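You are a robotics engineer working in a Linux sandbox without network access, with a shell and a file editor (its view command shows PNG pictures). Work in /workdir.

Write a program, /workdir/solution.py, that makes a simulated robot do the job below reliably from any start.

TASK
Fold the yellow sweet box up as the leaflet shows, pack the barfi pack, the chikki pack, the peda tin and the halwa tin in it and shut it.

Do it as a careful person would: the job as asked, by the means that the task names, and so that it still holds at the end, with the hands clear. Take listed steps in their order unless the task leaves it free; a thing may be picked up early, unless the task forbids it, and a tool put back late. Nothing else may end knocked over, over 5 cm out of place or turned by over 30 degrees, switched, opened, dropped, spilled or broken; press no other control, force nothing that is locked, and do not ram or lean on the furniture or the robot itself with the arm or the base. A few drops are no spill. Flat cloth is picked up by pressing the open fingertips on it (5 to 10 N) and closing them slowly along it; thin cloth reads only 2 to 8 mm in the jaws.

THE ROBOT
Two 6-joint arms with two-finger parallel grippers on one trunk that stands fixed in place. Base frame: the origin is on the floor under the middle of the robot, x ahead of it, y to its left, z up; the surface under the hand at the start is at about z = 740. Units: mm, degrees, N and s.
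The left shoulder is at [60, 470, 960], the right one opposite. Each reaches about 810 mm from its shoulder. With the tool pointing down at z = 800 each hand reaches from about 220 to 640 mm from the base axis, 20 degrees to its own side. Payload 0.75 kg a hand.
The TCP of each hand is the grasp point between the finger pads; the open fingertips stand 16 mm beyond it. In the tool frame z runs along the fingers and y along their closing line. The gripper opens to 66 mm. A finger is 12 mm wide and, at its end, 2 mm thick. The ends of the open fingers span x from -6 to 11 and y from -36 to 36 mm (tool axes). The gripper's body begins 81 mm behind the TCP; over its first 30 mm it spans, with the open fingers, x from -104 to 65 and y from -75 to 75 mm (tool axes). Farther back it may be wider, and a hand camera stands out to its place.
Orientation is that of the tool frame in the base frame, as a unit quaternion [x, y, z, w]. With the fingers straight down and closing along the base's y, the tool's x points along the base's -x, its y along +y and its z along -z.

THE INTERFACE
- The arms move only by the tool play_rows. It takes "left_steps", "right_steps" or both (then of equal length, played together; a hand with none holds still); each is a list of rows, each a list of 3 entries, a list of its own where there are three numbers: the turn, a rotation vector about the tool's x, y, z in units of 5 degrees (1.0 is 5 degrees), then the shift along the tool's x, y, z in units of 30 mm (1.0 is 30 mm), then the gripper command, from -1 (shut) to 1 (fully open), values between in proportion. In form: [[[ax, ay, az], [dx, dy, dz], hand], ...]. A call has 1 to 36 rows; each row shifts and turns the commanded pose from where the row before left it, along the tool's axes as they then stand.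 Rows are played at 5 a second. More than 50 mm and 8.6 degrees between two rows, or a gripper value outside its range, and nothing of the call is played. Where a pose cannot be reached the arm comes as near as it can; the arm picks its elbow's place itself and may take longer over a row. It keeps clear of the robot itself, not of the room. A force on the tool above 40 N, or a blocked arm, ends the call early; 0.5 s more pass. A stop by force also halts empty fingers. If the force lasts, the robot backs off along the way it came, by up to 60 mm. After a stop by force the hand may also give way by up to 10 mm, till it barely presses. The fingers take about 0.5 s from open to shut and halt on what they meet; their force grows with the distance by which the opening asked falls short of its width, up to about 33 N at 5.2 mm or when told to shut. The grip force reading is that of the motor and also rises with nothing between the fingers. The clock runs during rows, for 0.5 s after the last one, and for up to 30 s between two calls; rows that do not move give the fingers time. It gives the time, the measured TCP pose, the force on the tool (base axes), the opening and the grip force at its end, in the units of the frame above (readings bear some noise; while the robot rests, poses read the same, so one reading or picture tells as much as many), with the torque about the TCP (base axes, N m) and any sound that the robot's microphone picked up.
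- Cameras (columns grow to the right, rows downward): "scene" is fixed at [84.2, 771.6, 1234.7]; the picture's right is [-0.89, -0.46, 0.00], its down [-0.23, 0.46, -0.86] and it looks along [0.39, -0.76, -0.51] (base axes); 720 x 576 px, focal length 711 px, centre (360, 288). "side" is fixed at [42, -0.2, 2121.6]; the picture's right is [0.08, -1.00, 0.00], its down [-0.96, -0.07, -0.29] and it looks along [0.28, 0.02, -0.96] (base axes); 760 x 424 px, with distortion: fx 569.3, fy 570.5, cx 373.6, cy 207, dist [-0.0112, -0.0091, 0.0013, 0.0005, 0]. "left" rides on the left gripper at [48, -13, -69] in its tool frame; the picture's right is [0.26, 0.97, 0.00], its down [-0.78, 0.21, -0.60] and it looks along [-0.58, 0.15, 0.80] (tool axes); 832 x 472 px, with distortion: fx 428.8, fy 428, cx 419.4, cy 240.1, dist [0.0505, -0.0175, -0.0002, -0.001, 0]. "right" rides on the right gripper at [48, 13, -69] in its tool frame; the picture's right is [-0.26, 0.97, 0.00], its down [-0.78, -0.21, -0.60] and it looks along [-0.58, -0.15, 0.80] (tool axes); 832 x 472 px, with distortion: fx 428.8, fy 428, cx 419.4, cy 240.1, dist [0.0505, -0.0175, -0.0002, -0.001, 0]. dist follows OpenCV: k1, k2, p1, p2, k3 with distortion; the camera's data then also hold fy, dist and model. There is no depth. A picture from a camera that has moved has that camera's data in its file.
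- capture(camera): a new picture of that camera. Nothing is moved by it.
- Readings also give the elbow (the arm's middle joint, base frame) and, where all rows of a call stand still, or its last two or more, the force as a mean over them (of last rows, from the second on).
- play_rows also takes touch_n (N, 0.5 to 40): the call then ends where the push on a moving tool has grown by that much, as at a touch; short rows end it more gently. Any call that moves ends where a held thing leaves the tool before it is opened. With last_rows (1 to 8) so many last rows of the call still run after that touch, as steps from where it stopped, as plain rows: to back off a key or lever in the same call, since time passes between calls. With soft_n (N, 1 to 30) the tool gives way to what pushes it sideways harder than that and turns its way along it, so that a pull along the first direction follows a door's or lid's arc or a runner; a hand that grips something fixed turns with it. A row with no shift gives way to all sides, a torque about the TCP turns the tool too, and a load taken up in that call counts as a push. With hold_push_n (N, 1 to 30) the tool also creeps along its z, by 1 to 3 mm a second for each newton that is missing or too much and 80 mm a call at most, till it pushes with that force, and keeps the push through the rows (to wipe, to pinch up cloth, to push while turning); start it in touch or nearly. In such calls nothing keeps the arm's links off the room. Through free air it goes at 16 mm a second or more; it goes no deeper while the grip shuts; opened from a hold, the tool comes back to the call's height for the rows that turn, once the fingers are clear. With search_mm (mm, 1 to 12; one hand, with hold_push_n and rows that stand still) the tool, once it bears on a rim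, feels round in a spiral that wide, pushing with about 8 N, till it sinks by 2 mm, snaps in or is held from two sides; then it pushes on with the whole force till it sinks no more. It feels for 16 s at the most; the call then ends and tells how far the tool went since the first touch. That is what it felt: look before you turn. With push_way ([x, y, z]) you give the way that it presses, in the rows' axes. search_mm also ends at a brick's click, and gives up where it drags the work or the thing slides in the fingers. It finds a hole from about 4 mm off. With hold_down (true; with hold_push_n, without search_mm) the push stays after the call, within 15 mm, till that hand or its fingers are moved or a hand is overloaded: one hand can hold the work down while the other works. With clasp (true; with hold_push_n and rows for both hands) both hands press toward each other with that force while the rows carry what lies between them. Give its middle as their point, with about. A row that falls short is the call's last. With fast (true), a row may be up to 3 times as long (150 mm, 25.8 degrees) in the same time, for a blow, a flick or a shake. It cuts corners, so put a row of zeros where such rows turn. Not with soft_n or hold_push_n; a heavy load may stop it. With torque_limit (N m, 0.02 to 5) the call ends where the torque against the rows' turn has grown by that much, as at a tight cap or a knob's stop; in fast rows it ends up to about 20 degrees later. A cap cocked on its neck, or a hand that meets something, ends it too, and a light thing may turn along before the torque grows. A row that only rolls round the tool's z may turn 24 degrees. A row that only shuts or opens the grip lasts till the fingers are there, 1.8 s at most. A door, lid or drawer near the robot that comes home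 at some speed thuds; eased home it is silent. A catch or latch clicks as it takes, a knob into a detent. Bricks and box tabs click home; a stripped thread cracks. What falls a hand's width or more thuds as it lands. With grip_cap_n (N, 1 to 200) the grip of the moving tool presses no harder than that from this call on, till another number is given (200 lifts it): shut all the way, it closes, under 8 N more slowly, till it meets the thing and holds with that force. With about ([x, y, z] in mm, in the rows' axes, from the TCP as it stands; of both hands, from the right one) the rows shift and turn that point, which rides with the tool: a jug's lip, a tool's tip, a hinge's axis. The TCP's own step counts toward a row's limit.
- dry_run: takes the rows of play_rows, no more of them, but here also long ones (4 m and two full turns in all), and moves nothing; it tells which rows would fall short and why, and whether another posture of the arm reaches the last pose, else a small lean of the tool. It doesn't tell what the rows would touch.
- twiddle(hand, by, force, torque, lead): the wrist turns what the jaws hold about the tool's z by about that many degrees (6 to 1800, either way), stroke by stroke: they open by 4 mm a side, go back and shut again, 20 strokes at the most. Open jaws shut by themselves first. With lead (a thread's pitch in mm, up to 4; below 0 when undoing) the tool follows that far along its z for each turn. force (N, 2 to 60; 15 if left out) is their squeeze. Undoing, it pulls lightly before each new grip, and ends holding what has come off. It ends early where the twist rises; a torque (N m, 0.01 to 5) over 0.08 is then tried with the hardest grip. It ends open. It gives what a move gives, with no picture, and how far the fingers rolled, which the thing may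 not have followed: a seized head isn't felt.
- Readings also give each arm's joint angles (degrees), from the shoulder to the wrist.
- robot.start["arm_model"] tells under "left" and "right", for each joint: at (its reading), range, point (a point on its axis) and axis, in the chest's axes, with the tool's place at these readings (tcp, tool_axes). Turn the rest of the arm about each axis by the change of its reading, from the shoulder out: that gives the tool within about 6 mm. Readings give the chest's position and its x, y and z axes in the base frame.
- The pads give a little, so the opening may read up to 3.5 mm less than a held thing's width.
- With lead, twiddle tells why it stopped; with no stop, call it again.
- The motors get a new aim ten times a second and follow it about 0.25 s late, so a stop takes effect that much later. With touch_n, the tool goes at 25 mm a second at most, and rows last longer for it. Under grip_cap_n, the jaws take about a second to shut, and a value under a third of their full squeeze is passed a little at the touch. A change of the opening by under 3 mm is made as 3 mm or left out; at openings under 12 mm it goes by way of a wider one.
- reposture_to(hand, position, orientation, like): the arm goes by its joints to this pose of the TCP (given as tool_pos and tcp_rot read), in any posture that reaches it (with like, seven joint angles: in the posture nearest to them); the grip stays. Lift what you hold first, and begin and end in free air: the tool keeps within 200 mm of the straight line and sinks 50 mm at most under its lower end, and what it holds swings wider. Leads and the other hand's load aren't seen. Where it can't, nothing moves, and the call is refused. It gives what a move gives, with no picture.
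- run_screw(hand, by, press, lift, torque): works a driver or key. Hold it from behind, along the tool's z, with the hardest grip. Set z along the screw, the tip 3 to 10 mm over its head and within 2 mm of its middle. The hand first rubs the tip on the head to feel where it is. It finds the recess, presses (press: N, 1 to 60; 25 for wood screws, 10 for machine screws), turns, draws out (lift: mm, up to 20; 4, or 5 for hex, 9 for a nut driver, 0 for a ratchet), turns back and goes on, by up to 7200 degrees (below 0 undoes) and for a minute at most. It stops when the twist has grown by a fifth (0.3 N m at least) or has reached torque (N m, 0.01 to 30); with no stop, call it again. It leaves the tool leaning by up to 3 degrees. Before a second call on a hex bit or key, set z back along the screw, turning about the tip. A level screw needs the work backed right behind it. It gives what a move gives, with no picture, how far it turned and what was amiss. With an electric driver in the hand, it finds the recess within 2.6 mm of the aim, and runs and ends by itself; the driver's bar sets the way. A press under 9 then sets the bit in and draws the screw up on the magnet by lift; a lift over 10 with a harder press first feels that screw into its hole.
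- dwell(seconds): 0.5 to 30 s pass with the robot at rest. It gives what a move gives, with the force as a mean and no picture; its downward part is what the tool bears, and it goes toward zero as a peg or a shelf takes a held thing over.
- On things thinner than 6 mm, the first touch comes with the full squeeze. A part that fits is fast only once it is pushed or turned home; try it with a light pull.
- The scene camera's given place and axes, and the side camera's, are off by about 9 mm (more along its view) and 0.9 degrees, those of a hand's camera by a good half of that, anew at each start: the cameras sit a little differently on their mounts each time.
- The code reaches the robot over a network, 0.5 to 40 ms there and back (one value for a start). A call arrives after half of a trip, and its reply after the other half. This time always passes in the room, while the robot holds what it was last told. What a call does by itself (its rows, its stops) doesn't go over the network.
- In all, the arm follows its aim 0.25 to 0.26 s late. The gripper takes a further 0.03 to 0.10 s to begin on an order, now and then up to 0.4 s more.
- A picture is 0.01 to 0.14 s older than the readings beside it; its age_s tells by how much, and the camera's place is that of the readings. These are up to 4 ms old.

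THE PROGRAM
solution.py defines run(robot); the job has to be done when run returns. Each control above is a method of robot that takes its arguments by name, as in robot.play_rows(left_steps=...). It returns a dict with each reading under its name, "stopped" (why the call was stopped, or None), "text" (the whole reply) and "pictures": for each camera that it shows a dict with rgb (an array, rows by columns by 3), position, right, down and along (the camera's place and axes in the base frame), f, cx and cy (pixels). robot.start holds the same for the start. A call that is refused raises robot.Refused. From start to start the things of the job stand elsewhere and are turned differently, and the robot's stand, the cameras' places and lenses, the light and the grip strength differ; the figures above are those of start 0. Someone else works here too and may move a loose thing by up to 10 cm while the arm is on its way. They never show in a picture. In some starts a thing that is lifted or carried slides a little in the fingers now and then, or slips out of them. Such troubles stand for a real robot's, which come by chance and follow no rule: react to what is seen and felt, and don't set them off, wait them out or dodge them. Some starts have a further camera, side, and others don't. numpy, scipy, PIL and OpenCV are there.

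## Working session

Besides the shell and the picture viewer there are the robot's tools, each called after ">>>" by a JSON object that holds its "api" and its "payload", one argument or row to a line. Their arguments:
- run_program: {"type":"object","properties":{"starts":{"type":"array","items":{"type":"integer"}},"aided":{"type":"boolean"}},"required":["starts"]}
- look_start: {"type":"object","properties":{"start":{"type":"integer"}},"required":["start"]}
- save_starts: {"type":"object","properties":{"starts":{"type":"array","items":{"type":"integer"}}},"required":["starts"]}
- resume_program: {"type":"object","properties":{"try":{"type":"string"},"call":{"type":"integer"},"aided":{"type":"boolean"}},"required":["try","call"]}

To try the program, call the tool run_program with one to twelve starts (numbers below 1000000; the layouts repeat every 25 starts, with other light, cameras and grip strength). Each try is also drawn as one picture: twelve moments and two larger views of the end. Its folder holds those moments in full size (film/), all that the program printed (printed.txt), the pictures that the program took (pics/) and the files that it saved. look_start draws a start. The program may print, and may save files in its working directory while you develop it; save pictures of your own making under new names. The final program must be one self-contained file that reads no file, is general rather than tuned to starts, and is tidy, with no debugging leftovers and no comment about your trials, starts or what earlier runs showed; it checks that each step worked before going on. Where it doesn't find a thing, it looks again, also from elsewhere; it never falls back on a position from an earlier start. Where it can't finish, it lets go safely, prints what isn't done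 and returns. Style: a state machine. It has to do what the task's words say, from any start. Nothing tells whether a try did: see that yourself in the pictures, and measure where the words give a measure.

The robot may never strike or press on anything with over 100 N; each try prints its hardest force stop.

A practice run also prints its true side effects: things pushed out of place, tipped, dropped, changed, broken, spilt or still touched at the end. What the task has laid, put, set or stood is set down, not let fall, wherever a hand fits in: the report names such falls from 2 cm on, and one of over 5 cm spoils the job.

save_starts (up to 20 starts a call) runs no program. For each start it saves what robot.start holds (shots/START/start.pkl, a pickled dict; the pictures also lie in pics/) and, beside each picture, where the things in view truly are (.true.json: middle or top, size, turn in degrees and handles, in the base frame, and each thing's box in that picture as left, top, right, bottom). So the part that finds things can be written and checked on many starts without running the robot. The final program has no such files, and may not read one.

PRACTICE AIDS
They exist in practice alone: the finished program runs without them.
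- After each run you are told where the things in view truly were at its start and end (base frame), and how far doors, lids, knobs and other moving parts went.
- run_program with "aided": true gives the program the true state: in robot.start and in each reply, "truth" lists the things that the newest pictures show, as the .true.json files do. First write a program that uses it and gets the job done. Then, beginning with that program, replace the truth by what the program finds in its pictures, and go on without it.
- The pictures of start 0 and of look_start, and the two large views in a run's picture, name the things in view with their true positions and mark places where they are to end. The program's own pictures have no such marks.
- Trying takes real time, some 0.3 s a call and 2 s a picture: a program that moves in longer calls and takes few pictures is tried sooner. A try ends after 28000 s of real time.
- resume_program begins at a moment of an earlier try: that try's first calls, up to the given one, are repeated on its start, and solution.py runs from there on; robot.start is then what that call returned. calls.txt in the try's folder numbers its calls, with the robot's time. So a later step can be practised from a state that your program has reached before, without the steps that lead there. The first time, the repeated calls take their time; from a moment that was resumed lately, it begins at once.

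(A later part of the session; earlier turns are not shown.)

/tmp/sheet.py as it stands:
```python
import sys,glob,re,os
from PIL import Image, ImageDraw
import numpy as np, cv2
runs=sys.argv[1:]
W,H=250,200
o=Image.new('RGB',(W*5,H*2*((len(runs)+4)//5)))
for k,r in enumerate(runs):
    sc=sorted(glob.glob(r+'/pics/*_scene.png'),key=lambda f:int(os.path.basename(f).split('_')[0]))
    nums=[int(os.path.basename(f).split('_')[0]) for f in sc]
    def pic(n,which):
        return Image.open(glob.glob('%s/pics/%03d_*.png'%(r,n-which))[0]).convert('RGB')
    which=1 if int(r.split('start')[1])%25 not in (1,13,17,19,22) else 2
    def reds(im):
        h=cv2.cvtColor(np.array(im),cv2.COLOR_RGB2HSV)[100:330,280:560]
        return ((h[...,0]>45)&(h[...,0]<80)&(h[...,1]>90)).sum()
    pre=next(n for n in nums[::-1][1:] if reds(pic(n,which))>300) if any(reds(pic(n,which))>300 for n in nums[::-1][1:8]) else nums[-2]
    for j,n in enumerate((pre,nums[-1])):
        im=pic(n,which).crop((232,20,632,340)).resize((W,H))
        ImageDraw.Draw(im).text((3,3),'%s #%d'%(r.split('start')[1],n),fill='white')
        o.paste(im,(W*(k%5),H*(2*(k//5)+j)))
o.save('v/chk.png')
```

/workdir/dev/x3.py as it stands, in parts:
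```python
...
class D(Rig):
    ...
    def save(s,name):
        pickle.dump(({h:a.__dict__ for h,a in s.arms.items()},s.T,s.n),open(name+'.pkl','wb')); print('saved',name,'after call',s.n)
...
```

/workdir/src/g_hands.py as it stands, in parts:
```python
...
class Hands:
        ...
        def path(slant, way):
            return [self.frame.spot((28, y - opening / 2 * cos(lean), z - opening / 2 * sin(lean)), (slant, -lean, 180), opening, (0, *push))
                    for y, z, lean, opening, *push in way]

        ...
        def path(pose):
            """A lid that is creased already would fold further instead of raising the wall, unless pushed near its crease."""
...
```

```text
truly, parts that move: yellow sweet box left front ear turns from 90 (shut) to 0 (open) degrees: -0 at the start, -68.1 to 169.1 on the way, 89.6 at the end; yellow sweet box left side turns from 90 (shut) to 0 (open) degrees: -0 at the start, -0 to 157.7 on the way, 89.3 at the end; yellow sweet box lid turns from 90 (shut) to 0 (open) degrees: -0 at the start, -1 to 94.9 on the way, 93.5 at the end; yellow sweet box right lid wing turns from 90 (shut) to 0 (open) degrees: 0 at the start, 0 to 172 on the way, 94.6 at the end; yellow sweet box front wall turns from 90 (shut) to 0 (open) degrees: -0 at the start, -0.2 to 90.6 on the way, 89.5 at the end; yellow sweet box back wall turns from 90 (shut) to 0 (open) degrees: -0 at the start, -1 to 90.5 on the way, 87.6 at the end; yellow sweet box wall top turns from 90 (shut) to 0 (open) degrees: -0 at the start, -0 to 93.8 on the way, 93.6 at the end; yellow sweet box right back ear turns from 90 (shut) to 0 (open) degrees: 0 at the start, -73.9 to 172 on the way, 89.5 at the end
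The box is folded, packed and shut.

start 807: the program ran to its end; ended at 1462 s after 584 calls; force stops 0; side effects: none; picture: runs/174_start807/film.png
truly, at the start (base frame, mm): yellow sweet box middle [424.0, -110.0, 741.0], turned 0.0 degrees; barfi pack middle [273.0, -371.0, 751.0], turned 83.0 degrees; yellow sweet box inside top [424.0, -109.0, 743.0], turned 0.0 degrees; chikki pack middle [479.0, -457.0, 750.0], turned -19.0 degrees; peda tin middle [383.0, 248.0, 751.0], turned -97.0 degrees; halwa tin middle [255.0, 262.0, 751.0], turned -158.0 degrees; yellow sweet box inner wall middle [423.0, -265.0, 741.0], turned to -0.0 degrees (shut 90.0, open 0.0); yellow sweet box wall top middle [423.0, -237.0, 741.0], turned to -0.0 degrees (shut 90.0, open 0.0); yellow sweet box front wall middle [423.0, -208.0, 741.0], turned to -0.0 degrees (shut 90.0, open 0.0); yellow sweet box right front ear middle [530.0, -209.0, 741.0], turned to -0.0 degrees (shut 90.0, open 0.0); yellow sweet box left front ear middle [316.0, -207.0, 741.0], turned to -0.0 degrees (shut 90.0, open 0.0); yellow sweet box right side middle [531.0, -111.0, 741.0], turned to -0.0 degrees (shut 90.0, open 0.0); yellow sweet box left side middle [317.0, -110.0, 741.0], turned to -0.0 degrees (shut 90.0, open 0.0); yellow sweet box left lid wing middle [329.0, 83.0, 741.0], turned to 0.0 degrees (shut 90.0, open 0.0); yellow sweet box left back ear middle [318.0, -13.0, 741.0], turned to 0.0 degrees (shut 90.0, open 0.0); yellow sweet box lid middle [425.0, 79.0, 741.0], turned to 0.0 degrees (shut 90.0, open 0.0)
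truly, at the end (base frame, mm): yellow sweet box middle [375.0, 8.0, 741.0], turned 1.0 degrees; barfi pack middle [411.0, -5.0, 754.0], turned 2.0 degrees; chikki pack middle [336.0, -10.0, 753.0], turned 2.0 degrees; peda tin middle [408.0, 43.0, 754.0], turned -95.0 degrees; halwa tin middle [343.0, 46.0, 754.0], turned -157.0 degrees; yellow sweet box back wall middle [373.0, 81.0, 767.0], turned to 87.6 degrees (shut 90.0, open 0.0); yellow sweet box wall top middle [377.0, -60.0, 792.0], turned to 90.7 degrees (shut 90.0, open 0.0); yellow sweet box right back ear middle [427.0, 78.0, 767.0], turned to 89.7 degrees (shut 90.0, open 0.0); yellow sweet box left back ear middle [320.0, 75.0, 767.0], turned to 89.8 degrees (shut 90.0, open 0.0); yellow sweet box front wall middle [377.0, -63.0, 767.0], turned to 89.5 degrees (shut 90.0, open 0.0); yellow sweet box inner wall middle [377.0, -57.0, 767.0], turned to 89.6 degrees (shut 90.0, open 0.0); yellow sweet box left front ear middle [324.0, -61.0, 767.0], turned to 89.6 degrees (shut 90.0, open 0.0); yellow sweet box right front ear middle [429.0, -59.0, 767.0], turned to 89.6 degrees (shut 90.0, open 0.0); yellow sweet box lid flap middle [377.0, -52.0, 769.0], turned to 85.1 degrees (shut 90.0, open 0.0); yellow sweet box lid middle [375.0, 15.0, 791.0], turned to 93.6 degrees (shut 90.0, open 0.0); yellow sweet box right lid wing middle [450.0, 15.0, 772.0], turned to 95.8 degrees (shut 90.0, open 0.0)
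truly, parts that move: yellow sweet box inner wall turns from 90 (shut) to 0 (open) degrees: -0 at the start, -0 to 124 on the way, 89.6 at the end; yellow sweet box wall top turns from 90 (shut) to 0 (open) degrees: -0 at the start, -0 to 91.8 on the way, 90.7 at the end; yellow sweet box front wall turns from 90 (shut) to 0 (open) degrees: -0 at the start, -0.2 to 90.6 on the way, 89.5 at the end; yellow sweet box right front ear turns from 90 (shut) to 0 (open) degrees: -0 at the start, -29.7 to 172 on the way, 89.6 at the end; yellow sweet box left front ear turns from 90 (shut) to 0 (open) degrees: -0 at the start, -69.2 to 171.3 on the way, 89.6 at the end; yellow sweet box right side turns from 90 (shut) to 0 (open) degrees: -0 at the start, -0 to 147.3 on the way, 89.1 at the end; yellow sweet box left side turns from 90 (shut) to 0 (open) degrees: -0 at the start, -0 to 158 on the way, 89.1 at the end; yellow sweet box left lid wing turns from 90 (shut) to 0 (open) degrees: 0 at the start, 0 to 162 on the way, 94 at the end
The box is folded, packed and shut.

start 809: the program ran to its end; ended at 1416 s after 552 calls; force stops 0; side effects: none; picture: runs/174_start809/film.png
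truly, at the start (base frame, mm): yellow sweet box middle [457.0, -111.0, 741.0], turned -10.0 degrees; barfi pack middle [644.0, -427.0, 751.0], turned 45.0 degrees; yellow sweet box inside top [457.0, -110.0, 743.0], turned -10.0 degrees; chikki pack middle [443.0, -365.0, 750.0], turned -69.0 degrees; peda tin middle [435.0, 243.0, 751.0], turned 167.0 degrees; halwa tin middle [590.0, 332.0, 751.0], turned -38.0 degrees; yellow sweet box left front ear middle [335.0, -189.0, 741.0], turned to -0.0 degrees (shut 90.0, open 0.0); yellow sweet box front wall middle [440.0, -207.0, 741.0], turned to -0.0 degrees (shut 90.0, open 0.0); yellow sweet box wall top middle [435.0, -236.0, 741.0], turned to -0.0 degrees (shut 90.0, open 0.0); yellow sweet box inner wall middle [430.0, -264.0, 741.0], turned to -0.0 degrees (shut 90.0, open 0.0); yellow sweet box left side middle [352.0, -93.0, 741.0], turned to -0.0 degrees (shut 90.0, open 0.0); yellow sweet box right front ear middle [545.0, -226.0, 741.0], turned to -0.0 degrees (shut 90.0, open 0.0); yellow sweet box left back ear middle [369.0, 3.0, 741.0], turned to 0.0 degrees (shut 90.0, open 0.0); yellow sweet box right side middle [563.0, -130.0, 741.0], turned to -0.0 degrees (shut 90.0, open 0.0); yellow sweet box back wall middle [474.0, -16.0, 741.0], turned to -0.0 degrees (shut 90.0, open 0.0); yellow sweet box left lid wing middle [396.0, 95.0, 741.0], turned to 0.0 degrees (shut 90.0, open 0.0)
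truly, at the end (base frame, mm): yellow sweet box middle [375.0, 9.0, 741.0], turned 1.0 degrees; barfi pack middle [410.0, -4.0, 754.0], turned 1.0 degrees; yellow sweet box inside top [374.0, 11.0, 743.0], turned 1.0 degrees; chikki pack middle [337.0, -7.0, 753.0], turned 2.0 degrees; peda tin middle [407.0, 45.0, 754.0], turned 170.0 degrees; halwa tin middle [343.0, 49.0, 754.0], turned -37.0 degrees; yellow sweet box back wall middle [373.0, 82.0, 767.0], turned to 87.6 degrees (shut 90.0, open 0.0); yellow sweet box wall top middle [376.0, -60.0, 793.0], turned to 88.6 degrees (shut 90.0, open 0.0); yellow sweet box right back ear middle [426.0, 78.0, 767.0], turned to 89.4 degrees (shut 90.0, open 0.0); yellow sweet box left back ear middle [320.0, 76.0, 767.0], turned to 89.4 degrees (shut 90.0, open 0.0); yellow sweet box front wall middle [376.0, -63.0, 767.0], turned to 89.5 degrees (shut 90.0, open 0.0); yellow sweet box inner wall middle [376.0, -56.0, 767.0], turned to 91.8 degrees (shut 90.0, open 0.0); yellow sweet box left front ear middle [323.0, -61.0, 767.0], turned to 89.6 degrees (shut 90.0, open 0.0); yellow sweet box right front ear middle [428.0, -58.0, 767.0], turned to 89.6 degrees (shut 90.0, open 0.0); yellow sweet box lid flap middle [376.0, -52.0, 771.0], turned to 85.8 degrees (shut 90.0, open 0.0); yellow sweet box lid middle [374.0, 16.0, 792.0], turned to 92.7 degrees (shut 90.0, open 0.0)
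truly, parts that move: yellow sweet box left front ear turns from 90 (shut) to 0 (open) degrees: -0 at the start, -72.6 to 171.3 on the way, 89.6 at the end; yellow sweet box front wall turns from 90 (shut) to 0 (open) degrees: -0 at the start, -0.2 to 90.6 on the way, 89.5 at the end; yellow sweet box wall top turns from 90 (shut) to 0 (open) degrees: -0 at the start, -0 to 91.8 on the way, 88.6 at the end; yellow sweet box inner wall turns from 90 (shut) to 0 (open) degrees: -0 at the start, -0 to 129.4 on the way, 91.8 at the end; yellow sweet box left side turns from 90 (shut) to 0 (open) degrees: -0 at the start, -0 to 159.1 on the way, 89.3 at the end; yellow sweet box right front ear turns from 90 (shut) to 0 (open) degrees: -0 at the start, -63.1 to 171 on the way, 89.6 at the end; yellow sweet box left back ear turns from 90 (shut) to 0 (open) degrees: 0 at the start, -72.5 to 166.2 on the way, 89.4 at the end; yellow sweet box right side turns from 90 (shut) to 0 (open) degrees: -0 at the start, -0 to 156.8 on the way, 89.4 at the end
The box is folded, packed and shut.

start 811: the program ran to its end; ended at 1585 s after 629 calls; force stops 1, the hardest at 40 N; side effects: none; picture: runs/174_start811/film.png
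truly, at the start (base frame, mm): yellow sweet box middle [477.0, -68.0, 741.0], turned 22.0 degrees; barfi pack middle [383.0, -371.0, 751.0], turned 85.0 degrees; yellow sweet box inside top [476.0, -66.0, 743.0], turned 22.0 degrees; chikki pack middle [621.0, -398.0, 750.0], turned -154.0 degrees; peda tin middle [543.0, 289.0, 751.0], turned 105.0 degrees; halwa tin middle [659.0, 149.0, 751.0], turned 12.0 degrees; yellow sweet box left lid wing middle [316.0, 76.0, 741.0], turned to 0.0 degrees (shut 90.0, open 0.0); yellow sweet box lid middle [407.0, 108.0, 741.0], turned to 0.0 degrees (shut 90.0, open 0.0); yellow sweet box left back ear middle [342.0, -17.0, 741.0], turned to 0.0 degrees (shut 90.0, open 0.0); yellow sweet box back wall middle [441.0, 23.0, 741.0], turned to -0.0 degrees (shut 90.0, open 0.0); yellow sweet box lid flap middle [375.0, 190.0, 741.0], turned to 0.0 degrees (shut 90.0, open 0.0); yellow sweet box right lid wing middle [495.0, 147.0, 741.0], turned to 0.0 degrees (shut 90.0, open 0.0); yellow sweet box left side middle [377.0, -107.0, 741.0], turned to -0.0 degrees (shut 90.0, open 0.0); yellow sweet box right back ear middle [541.0, 62.0, 741.0], turned to 0.0 degrees (shut 90.0, open 0.0); yellow sweet box left front ear middle [413.0, -198.0, 741.0], turned to -0.0 degrees (shut 90.0, open 0.0); yellow sweet box right side middle [576.0, -28.0, 741.0], turned to -0.0 degrees (shut 90.0, open 0.0)
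truly, at the end (base frame, mm): yellow sweet box middle [376.0, 7.0, 741.0], turned 1.0 degrees; barfi pack middle [410.0, -7.0, 754.0], turned 1.0 degrees; yellow sweet box inside top [376.0, 9.0, 743.0], turned 1.0 degrees; chikki pack middle [338.0, -13.0, 753.0], turned -179.0 degrees; peda tin middle [411.0, 42.0, 754.0], turned 108.0 degrees; halwa tin middle [345.0, 46.0, 754.0], turned 128.0 degrees; yellow sweet box wall top middle [377.0, -61.0, 793.0], turned to 89.5 degrees (shut 90.0, open 0.0); yellow sweet box back wall middle [374.0, 80.0, 767.0], turned to 87.7 degrees (shut 90.0, open 0.0); yellow sweet box right back ear middle [427.0, 76.0, 767.0], turned to 90.2 degrees (shut 90.0, open 0.0); yellow sweet box left back ear middle [321.0, 74.0, 767.0], turned to 90.1 degrees (shut 90.0, open 0.0); yellow sweet box front wall middle [377.0, -65.0, 767.0], turned to 89.5 degrees (shut 90.0, open 0.0); yellow sweet box inner wall middle [377.0, -58.0, 767.0], turned to 90.7 degrees (shut 90.0, open 0.0); yellow sweet box right front ear middle [430.0, -60.0, 767.0], turned to 89.6 degrees (shut 90.0, open 0.0); yellow sweet box left front ear middle [325.0, -63.0, 767.0], turned to 89.6 degrees (shut 90.0, open 0.0); yellow sweet box lid flap middle [377.0, -54.0, 767.0], turned to 84.5 degrees (shut 90.0, open 0.0); yellow sweet box lid middle [376.0, 14.0, 790.0], turned to 94.1 degrees (shut 90.0, open 0.0)
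truly, parts that move: yellow sweet box left lid wing turns from 90 (shut) to 0 (open) degrees: 0 at the start, 0 to 161.8 on the way, 93.8 at the end; yellow sweet box lid turns from 90 (shut) to 0 (open) degrees: 0 at the start, -1 to 94.2 on the way, 94.1 at the end; yellow sweet box left back ear turns from 90 (shut) to 0 (open) degrees: 0 at the start, -70.1 to 169 on the way, 90.1 at the end; yellow sweet box back wall turns from 90 (shut) to 0 (open) degrees: -0 at the start, -0.4 to 90.5 on the way, 87.7 at the end; yellow sweet box lid flap turns from 90 (shut) to 0 (open) degrees: 0 at the start, 0 to 109.8 on the way, 84.5 at the end; yellow sweet box right lid wing turns from 90 (shut) to 0 (open) degrees: 0 at the start, 0 to 172 on the way, 94.1 at the end; yellow sweet box left side turns from 90 (shut) to 0 (open) degrees: -0 at the start, -0 to 158.3 on the way, 89.1 at the end; yellow sweet box right back ear turns from 90 (shut) to 0 (open) degrees: 0 at the start, -39.1 to 172 on the way, 90.2 at the end
Starting the step 'fold sides' over: a pose was out of reach
Starting the step 'fold sides' over: stopped in row 10 (left hand): the force on the tool passed its limit at 40 N (the readings are from after the stop); the commanded pose is now the measured one
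Starting the step 'pack' over: the halwa tin is no longer where it was seen
The box is folded, packed and shut.

start 815: the program ran to its end; ended at 1392 s after 555 calls; force stops 0; side effects: none; picture: runs/174_start815/film.png
truly, at the start (base frame, mm): yellow sweet box middle [411.0, -100.0, 741.0], turned 25.0 degrees; barfi pack middle [260.0, -327.0, 751.0], turned -118.0 degrees; yellow sweet box inside top [410.0, -99.0, 743.0], turned 25.0 degrees; chikki pack middle [498.0, -320.0, 750.0], turned -57.0 degrees; peda tin middle [269.0, 257.0, 751.0], turned 82.0 degrees; halwa tin middle [280.0, 412.0, 751.0], turned -146.0 degrees; yellow sweet box left front ear middle [355.0, -234.0, 741.0], turned to -0.0 degrees (shut 90.0, open 0.0); yellow sweet box left side middle [314.0, -145.0, 741.0], turned to -0.0 degrees (shut 90.0, open 0.0); yellow sweet box front wall middle [452.0, -189.0, 741.0], turned to -0.0 degrees (shut 90.0, open 0.0); yellow sweet box wall top middle [464.0, -215.0, 741.0], turned to -0.0 degrees (shut 90.0, open 0.0); yellow sweet box inner wall middle [476.0, -241.0, 741.0], turned to -0.0 degrees (shut 90.0, open 0.0); yellow sweet box left lid wing middle [243.0, 34.0, 741.0], turned to 0.0 degrees (shut 90.0, open 0.0); yellow sweet box lid middle [332.0, 71.0, 741.0], turned to -0.0 degrees (shut 90.0, open 0.0); yellow sweet box left back ear middle [273.0, -57.0, 741.0], turned to 0.0 degrees (shut 90.0, open 0.0); yellow sweet box lid flap middle [295.0, 151.0, 741.0], turned to 0.0 degrees (shut 90.0, open 0.0); yellow sweet box back wall middle [370.0, -12.0, 741.0], turned to -0.0 degrees (shut 90.0, open 0.0)
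truly, at the end (base frame, mm): yellow sweet box middle [367.0, 6.0, 741.0], turned 1.0 degrees; barfi pack middle [403.0, -8.0, 754.0], turned -180.0 degrees; yellow sweet box inside top [367.0, 8.0, 743.0], turned 1.0 degrees; chikki pack middle [332.0, -12.0, 753.0], turned 1.0 degrees; peda tin middle [398.0, 43.0, 754.0], turned 82.0 degrees; halwa tin middle [335.0, 44.0, 754.0], turned -146.0 degrees; yellow sweet box wall top middle [368.0, -62.0, 793.0], turned to 88.8 degrees (shut 90.0, open 0.0); yellow sweet box back wall middle [366.0, 79.0, 767.0], turned to 87.6 degrees (shut 90.0, open 0.0); yellow sweet box right back ear middle [419.0, 76.0, 767.0], turned to 89.4 degrees (shut 90.0, open 0.0); yellow sweet box left back ear middle [313.0, 74.0, 767.0], turned to 89.4 degrees (shut 90.0, open 0.0); yellow sweet box front wall middle [368.0, -65.0, 767.0], turned to 89.5 degrees (shut 90.0, open 0.0); yellow sweet box inner wall middle [368.0, -59.0, 767.0], turned to 91.6 degrees (shut 90.0, open 0.0); yellow sweet box right front ear middle [421.0, -61.0, 767.0], turned to 89.6 degrees (shut 90.0, open 0.0); yellow sweet box left front ear middle [316.0, -63.0, 767.0], turned to 89.6 degrees (shut 90.0, open 0.0); yellow sweet box lid flap middle [368.0, -54.0, 769.0], turned to 85.0 degrees (shut 90.0, open 0.0); yellow sweet box lid middle [367.0, 14.0, 791.0], turned to 93.4 degrees (shut 90.0, open 0.0)
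truly, parts that move: yellow sweet box left front ear turns from 90 (shut) to 0 (open) degrees: -0 at the start, -67.5 to 169.4 on the way, 89.6 at the end; yellow sweet box left side turns from 90 (shut) to 0 (open) degrees: -0 at the start, -0 to 157.5 on the way, 89.1 at the end; yellow sweet box front wall turns from 90 (shut) to 0 (open) degrees: -0 at the start, -0.2 to 90.5 on the way, 89.5 at the end; yellow sweet box wall top turns from 90 (shut) to 0 (open) degrees: -0 at the start, -0 to 90.6 on the way, 88.8 at the end; yellow sweet box inner wall turns from 90 (shut) to 0 (open) degrees: -0 at the start, -0 to 132.9 on the way, 91.6 at the end; yellow sweet box left lid wing turns from 90 (shut) to 0 (open) degrees: 0 at the start, 0 to 161.2 on the way, 93.9 at the end; yellow sweet box lid turns from 90 (shut) to 0 (open) degrees: -0 at the start, -0.8 to 93.5 on the way, 93.4 at the end; yellow sweet box left back ear turns from 90 (shut) to 0 (open) degrees: 0 at the start, -67.4 to 169.3 on the way, 89.4 at the end
The box is folded, packed and shut.

start 817: the program ran to its end; ended at 1483 s after 589 calls; force stops 0; side effects: none; picture: runs/174_start817/film.png
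truly, at the start (base frame, mm): yellow sweet box middle [434.0, 8.0, 741.0], turned -151.0 degrees; barfi pack middle [412.0, -322.0, 751.0], turned -109.0 degrees; yellow sweet box inside top [435.0, 7.0, 743.0], turned -151.0 degrees; chikki pack middle [653.0, -400.0, 750.0], turned -80.0 degrees; peda tin middle [543.0, 407.0, 751.0], turned -70.0 degrees; halwa tin middle [585.0, 283.0, 751.0], turned -109.0 degrees; yellow sweet box inner wall middle [358.0, 143.0, 741.0], turned to 0.0 degrees (shut 90.0, open 0.0); yellow sweet box wall top middle [372.0, 118.0, 741.0], turned to -0.0 degrees (shut 90.0, open 0.0); yellow sweet box front wall middle [386.0, 93.0, 741.0], turned to -0.0 degrees (shut 90.0, open 0.0); yellow sweet box left front ear middle [480.0, 146.0, 741.0], turned to -0.0 degrees (shut 90.0, open 0.0); yellow sweet box right front ear middle [293.0, 41.0, 741.0], turned to -0.0 degrees (shut 90.0, open 0.0); yellow sweet box right back ear middle [388.0, -128.0, 741.0], turned to 0.0 degrees (shut 90.0, open 0.0); yellow sweet box right lid wing middle [444.0, -206.0, 741.0], turned to 0.0 degrees (shut 90.0, open 0.0); yellow sweet box left side middle [527.0, 61.0, 741.0], turned to -0.0 degrees (shut 90.0, open 0.0); yellow sweet box right side middle [340.0, -44.0, 741.0], turned to -0.0 degrees (shut 90.0, open 0.0); yellow sweet box lid middle [526.0, -157.0, 741.0], turned to 0.0 degrees (shut 90.0, open 0.0)
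truly, at the end (base frame, mm): yellow sweet box middle [375.0, -8.0, 741.0], turned 179.0 degrees; barfi pack middle [411.0, 7.0, 754.0], turned 178.0 degrees; yellow sweet box inside top [375.0, -10.0, 743.0], turned 179.0 degrees; chikki pack middle [341.0, 8.0, 753.0], turned -2.0 degrees; peda tin middle [407.0, -49.0, 754.0], turned -72.0 degrees; halwa tin middle [342.0, -46.0, 754.0], turned -110.0 degrees; yellow sweet box back wall middle [374.0, -81.0, 767.0], turned to 87.6 degrees (shut 90.0, open 0.0); yellow sweet box left back ear middle [427.0, -77.0, 767.0], turned to 89.7 degrees (shut 90.0, open 0.0); yellow sweet box wall top middle [376.0, 61.0, 793.0], turned to 89.2 degrees (shut 90.0, open 0.0); yellow sweet box right back ear middle [321.0, -76.0, 767.0], turned to 89.6 degrees (shut 90.0, open 0.0); yellow sweet box front wall middle [376.0, 64.0, 767.0], turned to 89.5 degrees (shut 90.0, open 0.0); yellow sweet box inner wall middle [376.0, 57.0, 767.0], turned to 91.2 degrees (shut 90.0, open 0.0); yellow sweet box left front ear middle [428.0, 60.0, 767.0], turned to 89.6 degrees (shut 90.0, open 0.0); yellow sweet box right front ear middle [324.0, 61.0, 767.0], turned to 89.6 degrees (shut 90.0, open 0.0); yellow sweet box lid flap middle [376.0, 53.0, 770.0], turned to 85.3 degrees (shut 90.0, open 0.0); yellow sweet box lid middle [375.0, -15.0, 791.0], turned to 93.2 degrees (shut 90.0, open 0.0)
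truly, parts that move: yellow sweet box inner wall turns from 90 (shut) to 0 (open) degrees: 0 at the start, 0 to 122.2 on the way, 91.2 at the end; yellow sweet box wall top turns from 90 (shut) to 0 (open) degrees: -0 at the start, -0 to 92.4 on the way, 89.2 at the end; yellow sweet box front wall turns from 90 (shut) to 0 (open) degrees: -0 at the start, -0.2 to 90.6 on the way, 89.5 at the end; yellow sweet box left front ear turns from 90 (shut) to 0 (open) degrees: -0 at the start, -29.6 to 172 on the way, 89.6 at the end; yellow sweet box right front ear turns from 90 (shut) to 0 (open) degrees: -0 at the start, -71.7 to 172 on the way, 89.6 at the end; yellow sweet box right back ear turns from 90 (shut) to 0 (open) degrees: 0 at the start, -71.6 to 171.7 on the way, 89.6 at the end; yellow sweet box right lid wing turns from 90 (shut) to 0 (open) degrees: 0 at the start, 0 to 162.2 on the way, 95.8 at the end; yellow sweet box left side turns from 90 (shut) to 0 (open) degrees: -0 at the start, -0 to 147.3 on the way, 89.3 at the end
The box is folded, packed and shut.

start 819: the program ran to its end; ended at 1557 s after 625 calls; force stops 1, the hardest at 40 N; side effects: none; picture: runs/174_start819/film.png
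truly, at the start (base frame, mm): yellow sweet box middle [470.0, -42.0, 741.0], turned -162.0 degrees; barfi pack middle [378.0, -393.0, 751.0], turned 90.0 degrees; yellow sweet box inside top [470.0, -43.0, 743.0], turned -162.0 degrees; chikki pack middle [383.0, -482.0, 750.0], turned -2.0 degrees; peda tin middle [495.0, 317.0, 751.0], turned -177.0 degrees; halwa tin middle [378.0, 230.0, 751.0], turned -83.0 degrees; yellow sweet box right back ear middle [398.0, -167.0, 741.0], turned to 0.0 degrees (shut 90.0, open 0.0); yellow sweet box right lid wing middle [439.0, -254.0, 741.0], turned to 0.0 degrees (shut 90.0, open 0.0); yellow sweet box back wall middle [500.0, -134.0, 741.0], turned to -0.0 degrees (shut 90.0, open 0.0); yellow sweet box lid middle [529.0, -221.0, 741.0], turned to 0.0 degrees (shut 90.0, open 0.0); yellow sweet box right side middle [368.0, -75.0, 741.0], turned to -0.0 degrees (shut 90.0, open 0.0); yellow sweet box inner wall middle [421.0, 105.0, 741.0], turned to -0.0 degrees (shut 90.0, open 0.0); yellow sweet box lid flap middle [556.0, -304.0, 741.0], turned to 0.0 degrees (shut 90.0, open 0.0); yellow sweet box right front ear middle [338.0, 18.0, 741.0], turned to -0.0 degrees (shut 90.0, open 0.0); yellow sweet box wall top middle [430.0, 78.0, 741.0], turned to -0.0 degrees (shut 90.0, open 0.0); yellow sweet box front wall middle [439.0, 51.0, 741.0], turned to -0.0 degrees (shut 90.0, open 0.0)
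truly, at the end (base frame, mm): yellow sweet box middle [378.0, -4.0, 741.0], turned 179.0 degrees; barfi pack middle [414.0, 10.0, 754.0], turned 179.0 degrees; yellow sweet box inside top [378.0, -6.0, 743.0], turned 179.0 degrees; chikki pack middle [344.0, 11.0, 753.0], turned -1.0 degrees; peda tin middle [411.0, -45.0, 754.0], turned -179.0 degrees; halwa tin middle [346.0, -43.0, 754.0], turned -83.0 degrees; yellow sweet box wall top middle [379.0, 65.0, 793.0], turned to 90.1 degrees (shut 90.0, open 0.0); yellow sweet box back wall middle [376.0, -77.0, 767.0], turned to 87.5 degrees (shut 90.0, open 0.0); yellow sweet box left back ear middle [430.0, -73.0, 767.0], turned to 89.5 degrees (shut 90.0, open 0.0); yellow sweet box front wall middle [379.0, 68.0, 767.0], turned to 89.5 degrees (shut 90.0, open 0.0); yellow sweet box right back ear middle [323.0, -71.0, 767.0], turned to 89.4 degrees (shut 90.0, open 0.0); yellow sweet box inner wall middle [379.0, 61.0, 767.0], turned to 90.2 degrees (shut 90.0, open 0.0); yellow sweet box right front ear middle [326.0, 65.0, 767.0], turned to 89.6 degrees (shut 90.0, open 0.0); yellow sweet box left front ear middle [431.0, 64.0, 767.0], turned to 89.6 degrees (shut 90.0, open 0.0); yellow sweet box lid flap middle [379.0, 57.0, 771.0], turned to 86.1 degrees (shut 90.0, open 0.0); yellow sweet box lid middle [377.0, -11.0, 792.0], turned to 92.5 degrees (shut 90.0, open 0.0)
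truly, parts that move: yellow sweet box right back ear turns from 90 (shut) to 0 (open) degrees: 0 at the start, -68.1 to 165.1 on the way, 89.4 at the end; yellow sweet box right lid wing turns from 90 (shut) to 0 (open) degrees: 0 at the start, 0 to 161.7 on the way, 95.2 at the end; yellow sweet box back wall turns from 90 (shut) to 0 (open) degrees: -0 at the start, -1.2 to 90.5 on the way, 87.5 at the end; yellow sweet box lid turns from 90 (shut) to 0 (open) degrees: 0 at the start, -1 to 92.6 on the way, 92.5 at the end; yellow sweet box right side turns from 90 (shut) to 0 (open) degrees: -0 at the start, -0 to 157.7 on the way, 89 at the end; yellow sweet box inner wall turns from 90 (shut) to 0 (open) degrees: -0 at the start, -0 to 132.6 on the way, 90.2 at the end; yellow sweet box lid flap turns from 90 (shut) to 0 (open) degrees: 0 at the start, 0 to 116.7 on the way, 86.1 at the end; yellow sweet box right front ear turns from 90 (shut) to 0 (open) degrees: -0 at the start, -68.1 to 172 on the way, 89.6 at the end
Starting the step 'fold back' over: stopped in row 9 (left hand): the force on the tool passed its limit at 40 N (the readings are from after the stop); the commanded pose is now the measured one
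The box is folded, packed and shut.

start 821: the program ran to its end; ended at 1498 s after 608 calls; force stops 0; side effects: none; picture: runs/174_start821/film.png
truly, at the start (base frame, mm): yellow sweet box middle [370.0, -77.0, 741.0], turned 7.0 degrees; barfi pack middle [404.0, -307.0, 751.0], turned 23.0 degrees; yellow sweet box inside top [369.0, -75.0, 743.0], turned 7.0 degrees; chikki pack middle [509.0, -328.0, 750.0], turned 89.0 degrees; peda tin middle [336.0, 309.0, 751.0], turned 85.0 degrees; halwa tin middle [435.0, 345.0, 751.0], turned 28.0 degrees; yellow sweet box lid middle [346.0, 111.0, 741.0], turned to -0.0 degrees (shut 90.0, open 0.0); yellow sweet box lid flap middle [336.0, 198.0, 741.0], turned to 0.0 degrees (shut 90.0, open 0.0); yellow sweet box left lid wing middle [251.0, 103.0, 741.0], turned to 0.0 degrees (shut 90.0, open 0.0); yellow sweet box back wall middle [358.0, 20.0, 741.0], turned to -0.0 degrees (shut 90.0, open 0.0); yellow sweet box right lid wing middle [442.0, 126.0, 741.0], turned to 0.0 degrees (shut 90.0, open 0.0); yellow sweet box left back ear middle [252.0, 6.0, 741.0], turned to 0.0 degrees (shut 90.0, open 0.0); yellow sweet box left side middle [263.0, -90.0, 741.0], turned to -0.0 degrees (shut 90.0, open 0.0); yellow sweet box right back ear middle [464.0, 33.0, 741.0], turned to 0.0 degrees (shut 90.0, open 0.0); yellow sweet box left front ear middle [275.0, -186.0, 741.0], turned to -0.0 degrees (shut 90.0, open 0.0); yellow sweet box front wall middle [382.0, -173.0, 741.0], turned to -0.0 degrees (shut 90.0, open 0.0)
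truly, at the end (base frame, mm): yellow sweet box middle [369.0, 2.0, 741.0], turned -1.0 degrees; barfi pack middle [403.0, -15.0, 754.0], turned -1.0 degrees; yellow sweet box inside top [369.0, 4.0, 743.0], turned -1.0 degrees; chikki pack middle [331.0, -16.0, 753.0], turned -1.0 degrees; peda tin middle [402.0, 43.0, 754.0], turned 85.0 degrees; halwa tin middle [338.0, 43.0, 754.0], turned 29.0 degrees; yellow sweet box wall top middle [368.0, -66.0, 793.0], turned to 88.4 degrees (shut 90.0, open 0.0); yellow sweet box back wall middle [369.0, 75.0, 767.0], turned to 87.7 degrees (shut 90.0, open 0.0); yellow sweet box right back ear middle [422.0, 70.0, 767.0], turned to 89.5 degrees (shut 90.0, open 0.0); yellow sweet box left back ear middle [316.0, 71.0, 767.0], turned to 89.5 degrees (shut 90.0, open 0.0); yellow sweet box front wall middle [368.0, -70.0, 767.0], turned to 89.5 degrees (shut 90.0, open 0.0); yellow sweet box inner wall middle [368.0, -63.0, 768.0], turned to 92.0 degrees (shut 90.0, open 0.0); yellow sweet box right front ear middle [420.0, -67.0, 767.0], turned to 89.6 degrees (shut 90.0, open 0.0); yellow sweet box left front ear middle [316.0, -66.0, 767.0], turned to 89.6 degrees (shut 90.0, open 0.0); yellow sweet box lid flap middle [368.0, -59.0, 767.0], turned to 84.2 degrees (shut 90.0, open 0.0); yellow sweet box lid middle [369.0, 9.0, 790.0], turned to 94.1 degrees (shut 90.0, open 0.0)
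truly, parts that move: yellow sweet box lid turns from 90 (shut) to 0 (open) degrees: -0 at the start, -1 to 94.8 on the way, 94.1 at the end; yellow sweet box lid flap turns from 90 (shut) to 0 (open) degrees: 0 at the start, 0 to 116 on the way, 84.2 at the end; yellow sweet box left lid wing turns from 90 (shut) to 0 (open) degrees: 0 at the start, 0 to 164.2 on the way, 95 at the end; yellow sweet box back wall turns from 90 (shut) to 0 (open) degrees: -0 at the start, -1 to 90.5 on the way, 87.7 at the end; yellow sweet box right lid wing turns from 90 (shut) to 0 (open) degrees: 0 at the start, 0 to 172 on the way, 95 at the end; yellow sweet box left back ear turns from 90 (shut) to 0 (open) degrees: 0 at the start, -70.7 to 170.2 on the way, 89.5 at the end; yellow sweet box left side turns from 90 (shut) to 0 (open) degrees: -0 at the start, -0 to 158.5 on the way, 89.5 at the end; yellow sweet box right back ear turns from 90 (shut) to 0 (open) degrees: 0 at the start, -77.2 to 172 on the way, 89.5 at the end
Starting the step 'pack' over: the peda tin is no longer where it was seen
The box is folded, packed and shut.

start 822: the program ran to its end; ended at 1796 s after 706 calls; force stops 0; side effects: none; picture: runs/174_start822/film.png
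truly, at the start (base frame, mm): yellow sweet box middle [469.0, -41.0, 741.0], turned -175.0 degrees; barfi pack middle [353.0, -371.0, 751.0], turned 134.0 degrees; yellow sweet box inside top [469.0, -43.0, 743.0], turned -175.0 degrees; chikki pack middle [470.0, -476.0, 750.0], turned 173.0 degrees; peda tin middle [383.0, 290.0, 751.0], turned 2.0 degrees; halwa tin middle [601.0, 261.0, 751.0], turned -42.0 degrees; yellow sweet box inner wall middle [456.0, 113.0, 741.0], turned to -0.0 degrees (shut 90.0, open 0.0); yellow sweet box wall top middle [458.0, 85.0, 741.0], turned to -0.0 degrees (shut 90.0, open 0.0); yellow sweet box right front ear middle [354.0, 47.0, 741.0], turned to -0.0 degrees (shut 90.0, open 0.0); yellow sweet box front wall middle [461.0, 56.0, 741.0], turned to -0.0 degrees (shut 90.0, open 0.0); yellow sweet box right lid wing middle [390.0, -241.0, 741.0], turned to 0.0 degrees (shut 90.0, open 0.0); yellow sweet box right back ear middle [371.0, -147.0, 741.0], turned to 0.0 degrees (shut 90.0, open 0.0); yellow sweet box lid middle [485.0, -229.0, 741.0], turned to 0.0 degrees (shut 90.0, open 0.0); yellow sweet box left front ear middle [567.0, 65.0, 741.0], turned to -0.0 degrees (shut 90.0, open 0.0); yellow sweet box right side middle [362.0, -50.0, 741.0], turned to -0.0 degrees (shut 90.0, open 0.0); yellow sweet box back wall middle [478.0, -138.0, 741.0], turned to -0.0 degrees (shut 90.0, open 0.0)
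truly, at the end (base frame, mm): yellow sweet box middle [377.0, -3.0, 741.0], turned 179.0 degrees; yellow sweet box inside top [377.0, -5.0, 743.0], turned 179.0 degrees; chikki pack middle [339.0, 13.0, 753.0], turned 179.0 degrees; peda tin middle [412.0, -45.0, 754.0], turned 2.0 degrees; halwa tin middle [347.0, -44.0, 754.0], turned -42.0 degrees; yellow sweet box wall top middle [379.0, 65.0, 793.0], turned to 89.1 degrees (shut 90.0, open 0.0); yellow sweet box back wall middle [376.0, -76.0, 767.0], turned to 87.5 degrees (shut 90.0, open 0.0); yellow sweet box front wall middle [379.0, 69.0, 767.0], turned to 89.5 degrees (shut 90.0, open 0.0); yellow sweet box left back ear middle [430.0, -72.0, 767.0], turned to 89.9 degrees (shut 90.0, open 0.0); yellow sweet box inner wall middle [379.0, 62.0, 767.0], turned to 91.3 degrees (shut 90.0, open 0.0); yellow sweet box right back ear middle [323.0, -71.0, 767.0], turned to 89.5 degrees (shut 90.0, open 0.0); yellow sweet box right front ear middle [326.0, 66.0, 767.0], turned to 89.6 degrees (shut 90.0, open 0.0); yellow sweet box lid flap middle [378.0, 57.0, 772.0], turned to 86.2 degrees (shut 90.0, open 0.0); yellow sweet box left front ear middle [431.0, 64.0, 767.0], turned to 89.6 degrees (shut 90.0, open 0.0); yellow sweet box lid middle [377.0, -10.0, 793.0], turned to 92.3 degrees (shut 90.0, open 0.0); yellow sweet box left lid wing middle [453.0, -8.0, 773.0], turned to 93.5 degrees (shut 90.0, open 0.0)
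truly, parts that move: yellow sweet box inner wall turns from 90 (shut) to 0 (open) degrees: -0 at the start, -0 to 132.6 on the way, 91.3 at the end; yellow sweet box wall top turns from 90 (shut) to 0 (open) degrees: -0 at the start, -0 to 91 on the way, 89.1 at the end; yellow sweet box right front ear turns from 90 (shut) to 0 (open) degrees: -0 at the start, -71 to 172 on the way, 89.6 at the end; yellow sweet box front wall turns from 90 (shut) to 0 (open) degrees: -0 at the start, -0.2 to 90.6 on the way, 89.5 at the end; yellow sweet box right lid wing turns from 90 (shut) to 0 (open) degrees: 0 at the start, 0 to 160.5 on the way, 91.6 at the end; yellow sweet box right back ear turns from 90 (shut) to 0 (open) degrees: 0 at the start, -71 to 166.5 on the way, 89.5 at the end; yellow sweet box lid turns from 90 (shut) to 0 (open) degrees: 0 at the start, -0.9 to 92.3 on the way, 92.3 at the end; yellow sweet box left front ear turns from 90 (shut) to 0 (open) degrees: -0 at the start, -27.9 to 172 on the way, 89.6 at the end
Starting the step 'pack' over: the halwa tin is no longer where it was seen
The box is folded, packed and shut.

start 823: the program ran to its end; ended at 1543 s after 624 calls; force stops 0; side effects: none; picture: runs/174_start823/film.png
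truly, at the start (base frame, mm): yellow sweet box middle [348.0, -36.0, 741.0], turned -27.0 degrees; barfi pack middle [401.0, -352.0, 751.0], turned -51.0 degrees; yellow sweet box inside top [348.0, -34.0, 743.0], turned -27.0 degrees; chikki pack middle [495.0, -313.0, 750.0], turned 141.0 degrees; peda tin middle [483.0, 292.0, 751.0], turned -30.0 degrees; halwa tin middle [294.0, 324.0, 751.0], turned -160.0 degrees; yellow sweet box front wall middle [303.0, -122.0, 741.0], turned to -0.0 degrees (shut 90.0, open 0.0); yellow sweet box wall top middle [290.0, -148.0, 741.0], turned to -0.0 degrees (shut 90.0, open 0.0); yellow sweet box inner wall middle [277.0, -173.0, 741.0], turned to -0.0 degrees (shut 90.0, open 0.0); yellow sweet box right front ear middle [398.0, -171.0, 741.0], turned to -0.0 degrees (shut 90.0, open 0.0); yellow sweet box right side middle [443.0, -84.0, 741.0], turned to -0.0 degrees (shut 90.0, open 0.0); yellow sweet box left front ear middle [208.0, -73.0, 741.0], turned to -0.0 degrees (shut 90.0, open 0.0); yellow sweet box left back ear middle [297.0, 99.0, 741.0], turned to 0.0 degrees (shut 90.0, open 0.0); yellow sweet box back wall middle [392.0, 51.0, 741.0], turned to -0.0 degrees (shut 90.0, open 0.0); yellow sweet box left lid wing middle [350.0, 180.0, 741.0], turned to 0.0 degrees (shut 90.0, open 0.0); yellow sweet box left side middle [252.0, 13.0, 741.0], turned to -0.0 degrees (shut 90.0, open 0.0)
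truly, at the end (base frame, mm): yellow sweet box middle [369.0, 11.0, 741.0], turned 1.0 degrees; barfi pack middle [405.0, -2.0, 754.0], turned 1.0 degrees; yellow sweet box inside top [369.0, 12.0, 743.0], turned 1.0 degrees; chikki pack middle [333.0, -7.0, 753.0], turned -179.0 degrees; peda tin middle [402.0, 45.0, 754.0], turned -31.0 degrees; halwa tin middle [339.0, 49.0, 754.0], turned -160.0 degrees; yellow sweet box wall top middle [370.0, -58.0, 793.0], turned to 90.0 degrees (shut 90.0, open 0.0); yellow sweet box back wall middle [367.0, 83.0, 767.0], turned to 87.7 degrees (shut 90.0, open 0.0); yellow sweet box right back ear middle [421.0, 80.0, 767.0], turned to 89.5 degrees (shut 90.0, open 0.0); yellow sweet box left back ear middle [314.0, 78.0, 767.0], turned to 89.5 degrees (shut 90.0, open 0.0); yellow sweet box front wall middle [370.0, -61.0, 767.0], turned to 89.5 degrees (shut 90.0, open 0.0); yellow sweet box inner wall middle [370.0, -54.0, 767.0], turned to 90.2 degrees (shut 90.0, open 0.0); yellow sweet box right front ear middle [422.0, -57.0, 767.0], turned to 89.6 degrees (shut 90.0, open 0.0); yellow sweet box left front ear middle [317.0, -59.0, 767.0], turned to 89.6 degrees (shut 90.0, open 0.0); yellow sweet box lid flap middle [370.0, -50.0, 767.0], turned to 84.2 degrees (shut 90.0, open 0.0); yellow sweet box lid middle [368.0, 18.0, 790.0], turned to 94.3 degrees (shut 90.0, open 0.0)
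truly, parts that move: yellow sweet box front wall turns from 90 (shut) to 0 (open) degrees: -0 at the start, -0.2 to 90.6 on the way, 89.5 at the end; yellow sweet box wall top turns from 90 (shut) to 0 (open) degrees: -0 at the start, -0 to 91.6 on the way, 90 at the end; yellow sweet box inner wall turns from 90 (shut) to 0 (open) degrees: -0 at the start, -0.2 to 133.6 on the way, 90.2 at the end; yellow sweet box right front ear turns from 90 (shut) to 0 (open) degrees: -0 at the start, -43.1 to 171.6 on the way, 89.6 at the end; yellow sweet box right side turns from 90 (shut) to 0 (open) degrees: -0 at the start, -0 to 150.8 on the way, 89.3 at the end; yellow sweet box left front ear turns from 90 (shut) to 0 (open) degrees: -0 at the start, -69.3 to 170.1 on the way, 89.6 at the end; yellow sweet box left back ear turns from 90 (shut) to 0 (open) degrees: 0 at the start, -69.2 to 169 on the way, 89.5 at the end; yellow sweet box back wall turns from 90 (shut) to 0 (open) degrees: -0 at the start, -0.7 to 90.6 on the way, 87.7 at the end
The box is folded, packed and shut.
```

```bash
cd /workdir; python3 - <<'E'
import glob,os
from PIL import Image, ImageDraw
runs=['runs/173_start712','runs/174_start803','runs/174_start822']
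W,H=250,200
o=Image.new('RGB',(W*6,H*len(runs)))
for k,r in enumerate(runs):
    sc=sorted(int(os.path.basename(f).split('_')[0]) for f in glob.glob(r+'/pics/*_scene.png'))
    which=2 if '822' in r else 1
    for j,n in enumerate(sc[-6:]):
        f=glob.glob('%s/pics/%03d_*.png'%(r,n-which))
        if not f: continue
        im=Image.open(f[0]).convert('RGB').crop((232,20,632,340)).resize((W,H))
        ImageDraw.Draw(im).text((3,3),'%s #%d'%(r.split('start')[1],n),fill='white')
        o.paste(im,(W*j,H*k))
o.save('v/chk2.png')
E
python3 /tmp/sheet.py runs/174_start*
```

```text
Traceback (most recent call last):
  File "/tmp/sheet.py", line 16, in <module>
    pre=next(n for n in nums[::-1][1:] if reds(pic(n,which))>300) if any(reds(pic(n,which))>300 for n in nums[::-1][1:8]) else nums[-2]
                                                                     ~~~^^^^^^^^^^^^^^^^^^^^^^^^^^^^^^^^^^^^^^^^^^^^^^^^^
  File "/tmp/sheet.py", line 16, in <genexpr>
    pre=next(n for n in nums[::-1][1:] if reds(pic(n,which))>300) if any(reds(pic(n,which))>300 for n in nums[::-1][1:8]) else nums[-2]
                                                                              ~~~^^^^^^^^^
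  File "/tmp/sheet.py", line 11, in pic
    return Image.open(glob.glob('%s/pics/%03d_*.png'%(r,n-which))[0]).convert('RGB')
                      ~~~~~~~~~~~~~~~~~~~~~~~~~~~~~~~~~~~~~~~~~~~^^^
IndexError: list index out of range
```

View /workdir/v/chk2.png

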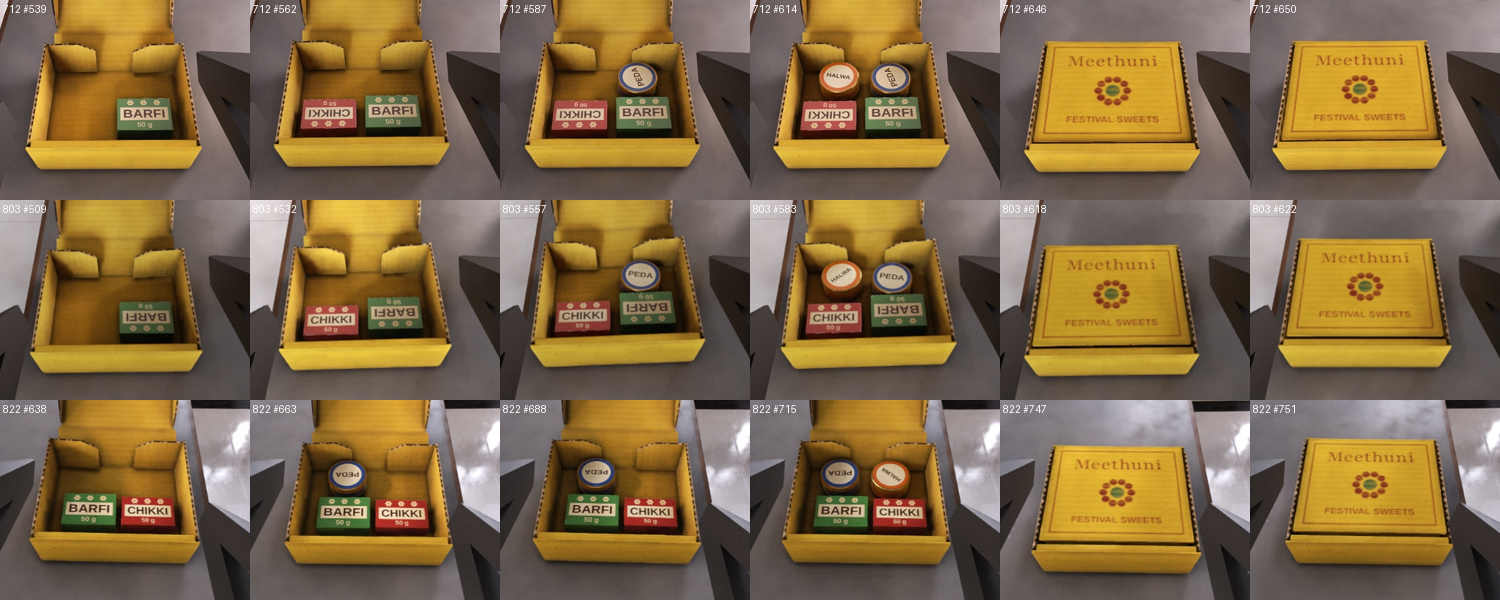

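View /workdir/v/chk.png

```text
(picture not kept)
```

```bash
cd /workdir; cat src/*.py | cmp - solution.py && cmp solution.py /tmp/solution_173.py && echo same; wc -l solution.py; grep -n -i -E "truth|open\(|imwrite|\.save|pickle|debug|trial|start [0-9]|print\(" solution.py; ls runs/174_start801; grep -n -B6 -A3 -i "left the tool" runs/174_start801/calls.txt | cut -c1-220 | head -30; head -c 600 runs/174_start822/calls.txt
```

```text
same
1955 solution.py
656:                    trial = start.copy()
657:                    trial[k] += count * scale * self.doubt[k]
658:                    cost = self.cost(trial) if self.ranges[k, 0] < trial[k] < self.ranges[k, 1] else np.inf
660:                        best, self.values = cost, trial
1513:                print("Starting the step '%s' over: %s" % (self.step(), reason))
1948:        print("Stopped in the step '%s': %s." % (job.step(), trouble))
1949:        print("Not packed: %s. The box is not shut." % (", ".join(sweet.name for sweet in job.sweets if not sweet.packed) or "nothing"))
1953:            print("The hands could not be taken clear.")
1955:        print("The box is folded, packed and shut.")
calls.txt
film
film.png
pics
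printed.txt
solution.py
1 5.6 s play_rows
2 6.4 s reposture_to
3 7.1 s reposture_to
4 7.2 s capture
5 15.5 s play_rows
6 15.5 s capture
7 19.4 s play_rows
8 19.4 s capture
9 24.3 s play_rows
10 24.4 s capture
11 29.7 s play_rows
12 29.7 s capture
13 33.0 s play_rows
14 33.1 s capture
15 41.0 s play_rows
16 44.0 s play_rows
17 44.1 s capture
18 47.0 s play_rows
19 47.0 s capture
20 51.7 s play_rows
21 51.7 s capture
22 57.0 s play_rows
23 57.0 s capture
24 59.7 s play_rows
25 59.8 s capture
26 63.3 s play_rows
27 63.4 s capture
28 67.1 s play_rows
29 67.1 s capture
30 71.2 s play_rows
31 71.2 s capture
32 73.7 s play_
```

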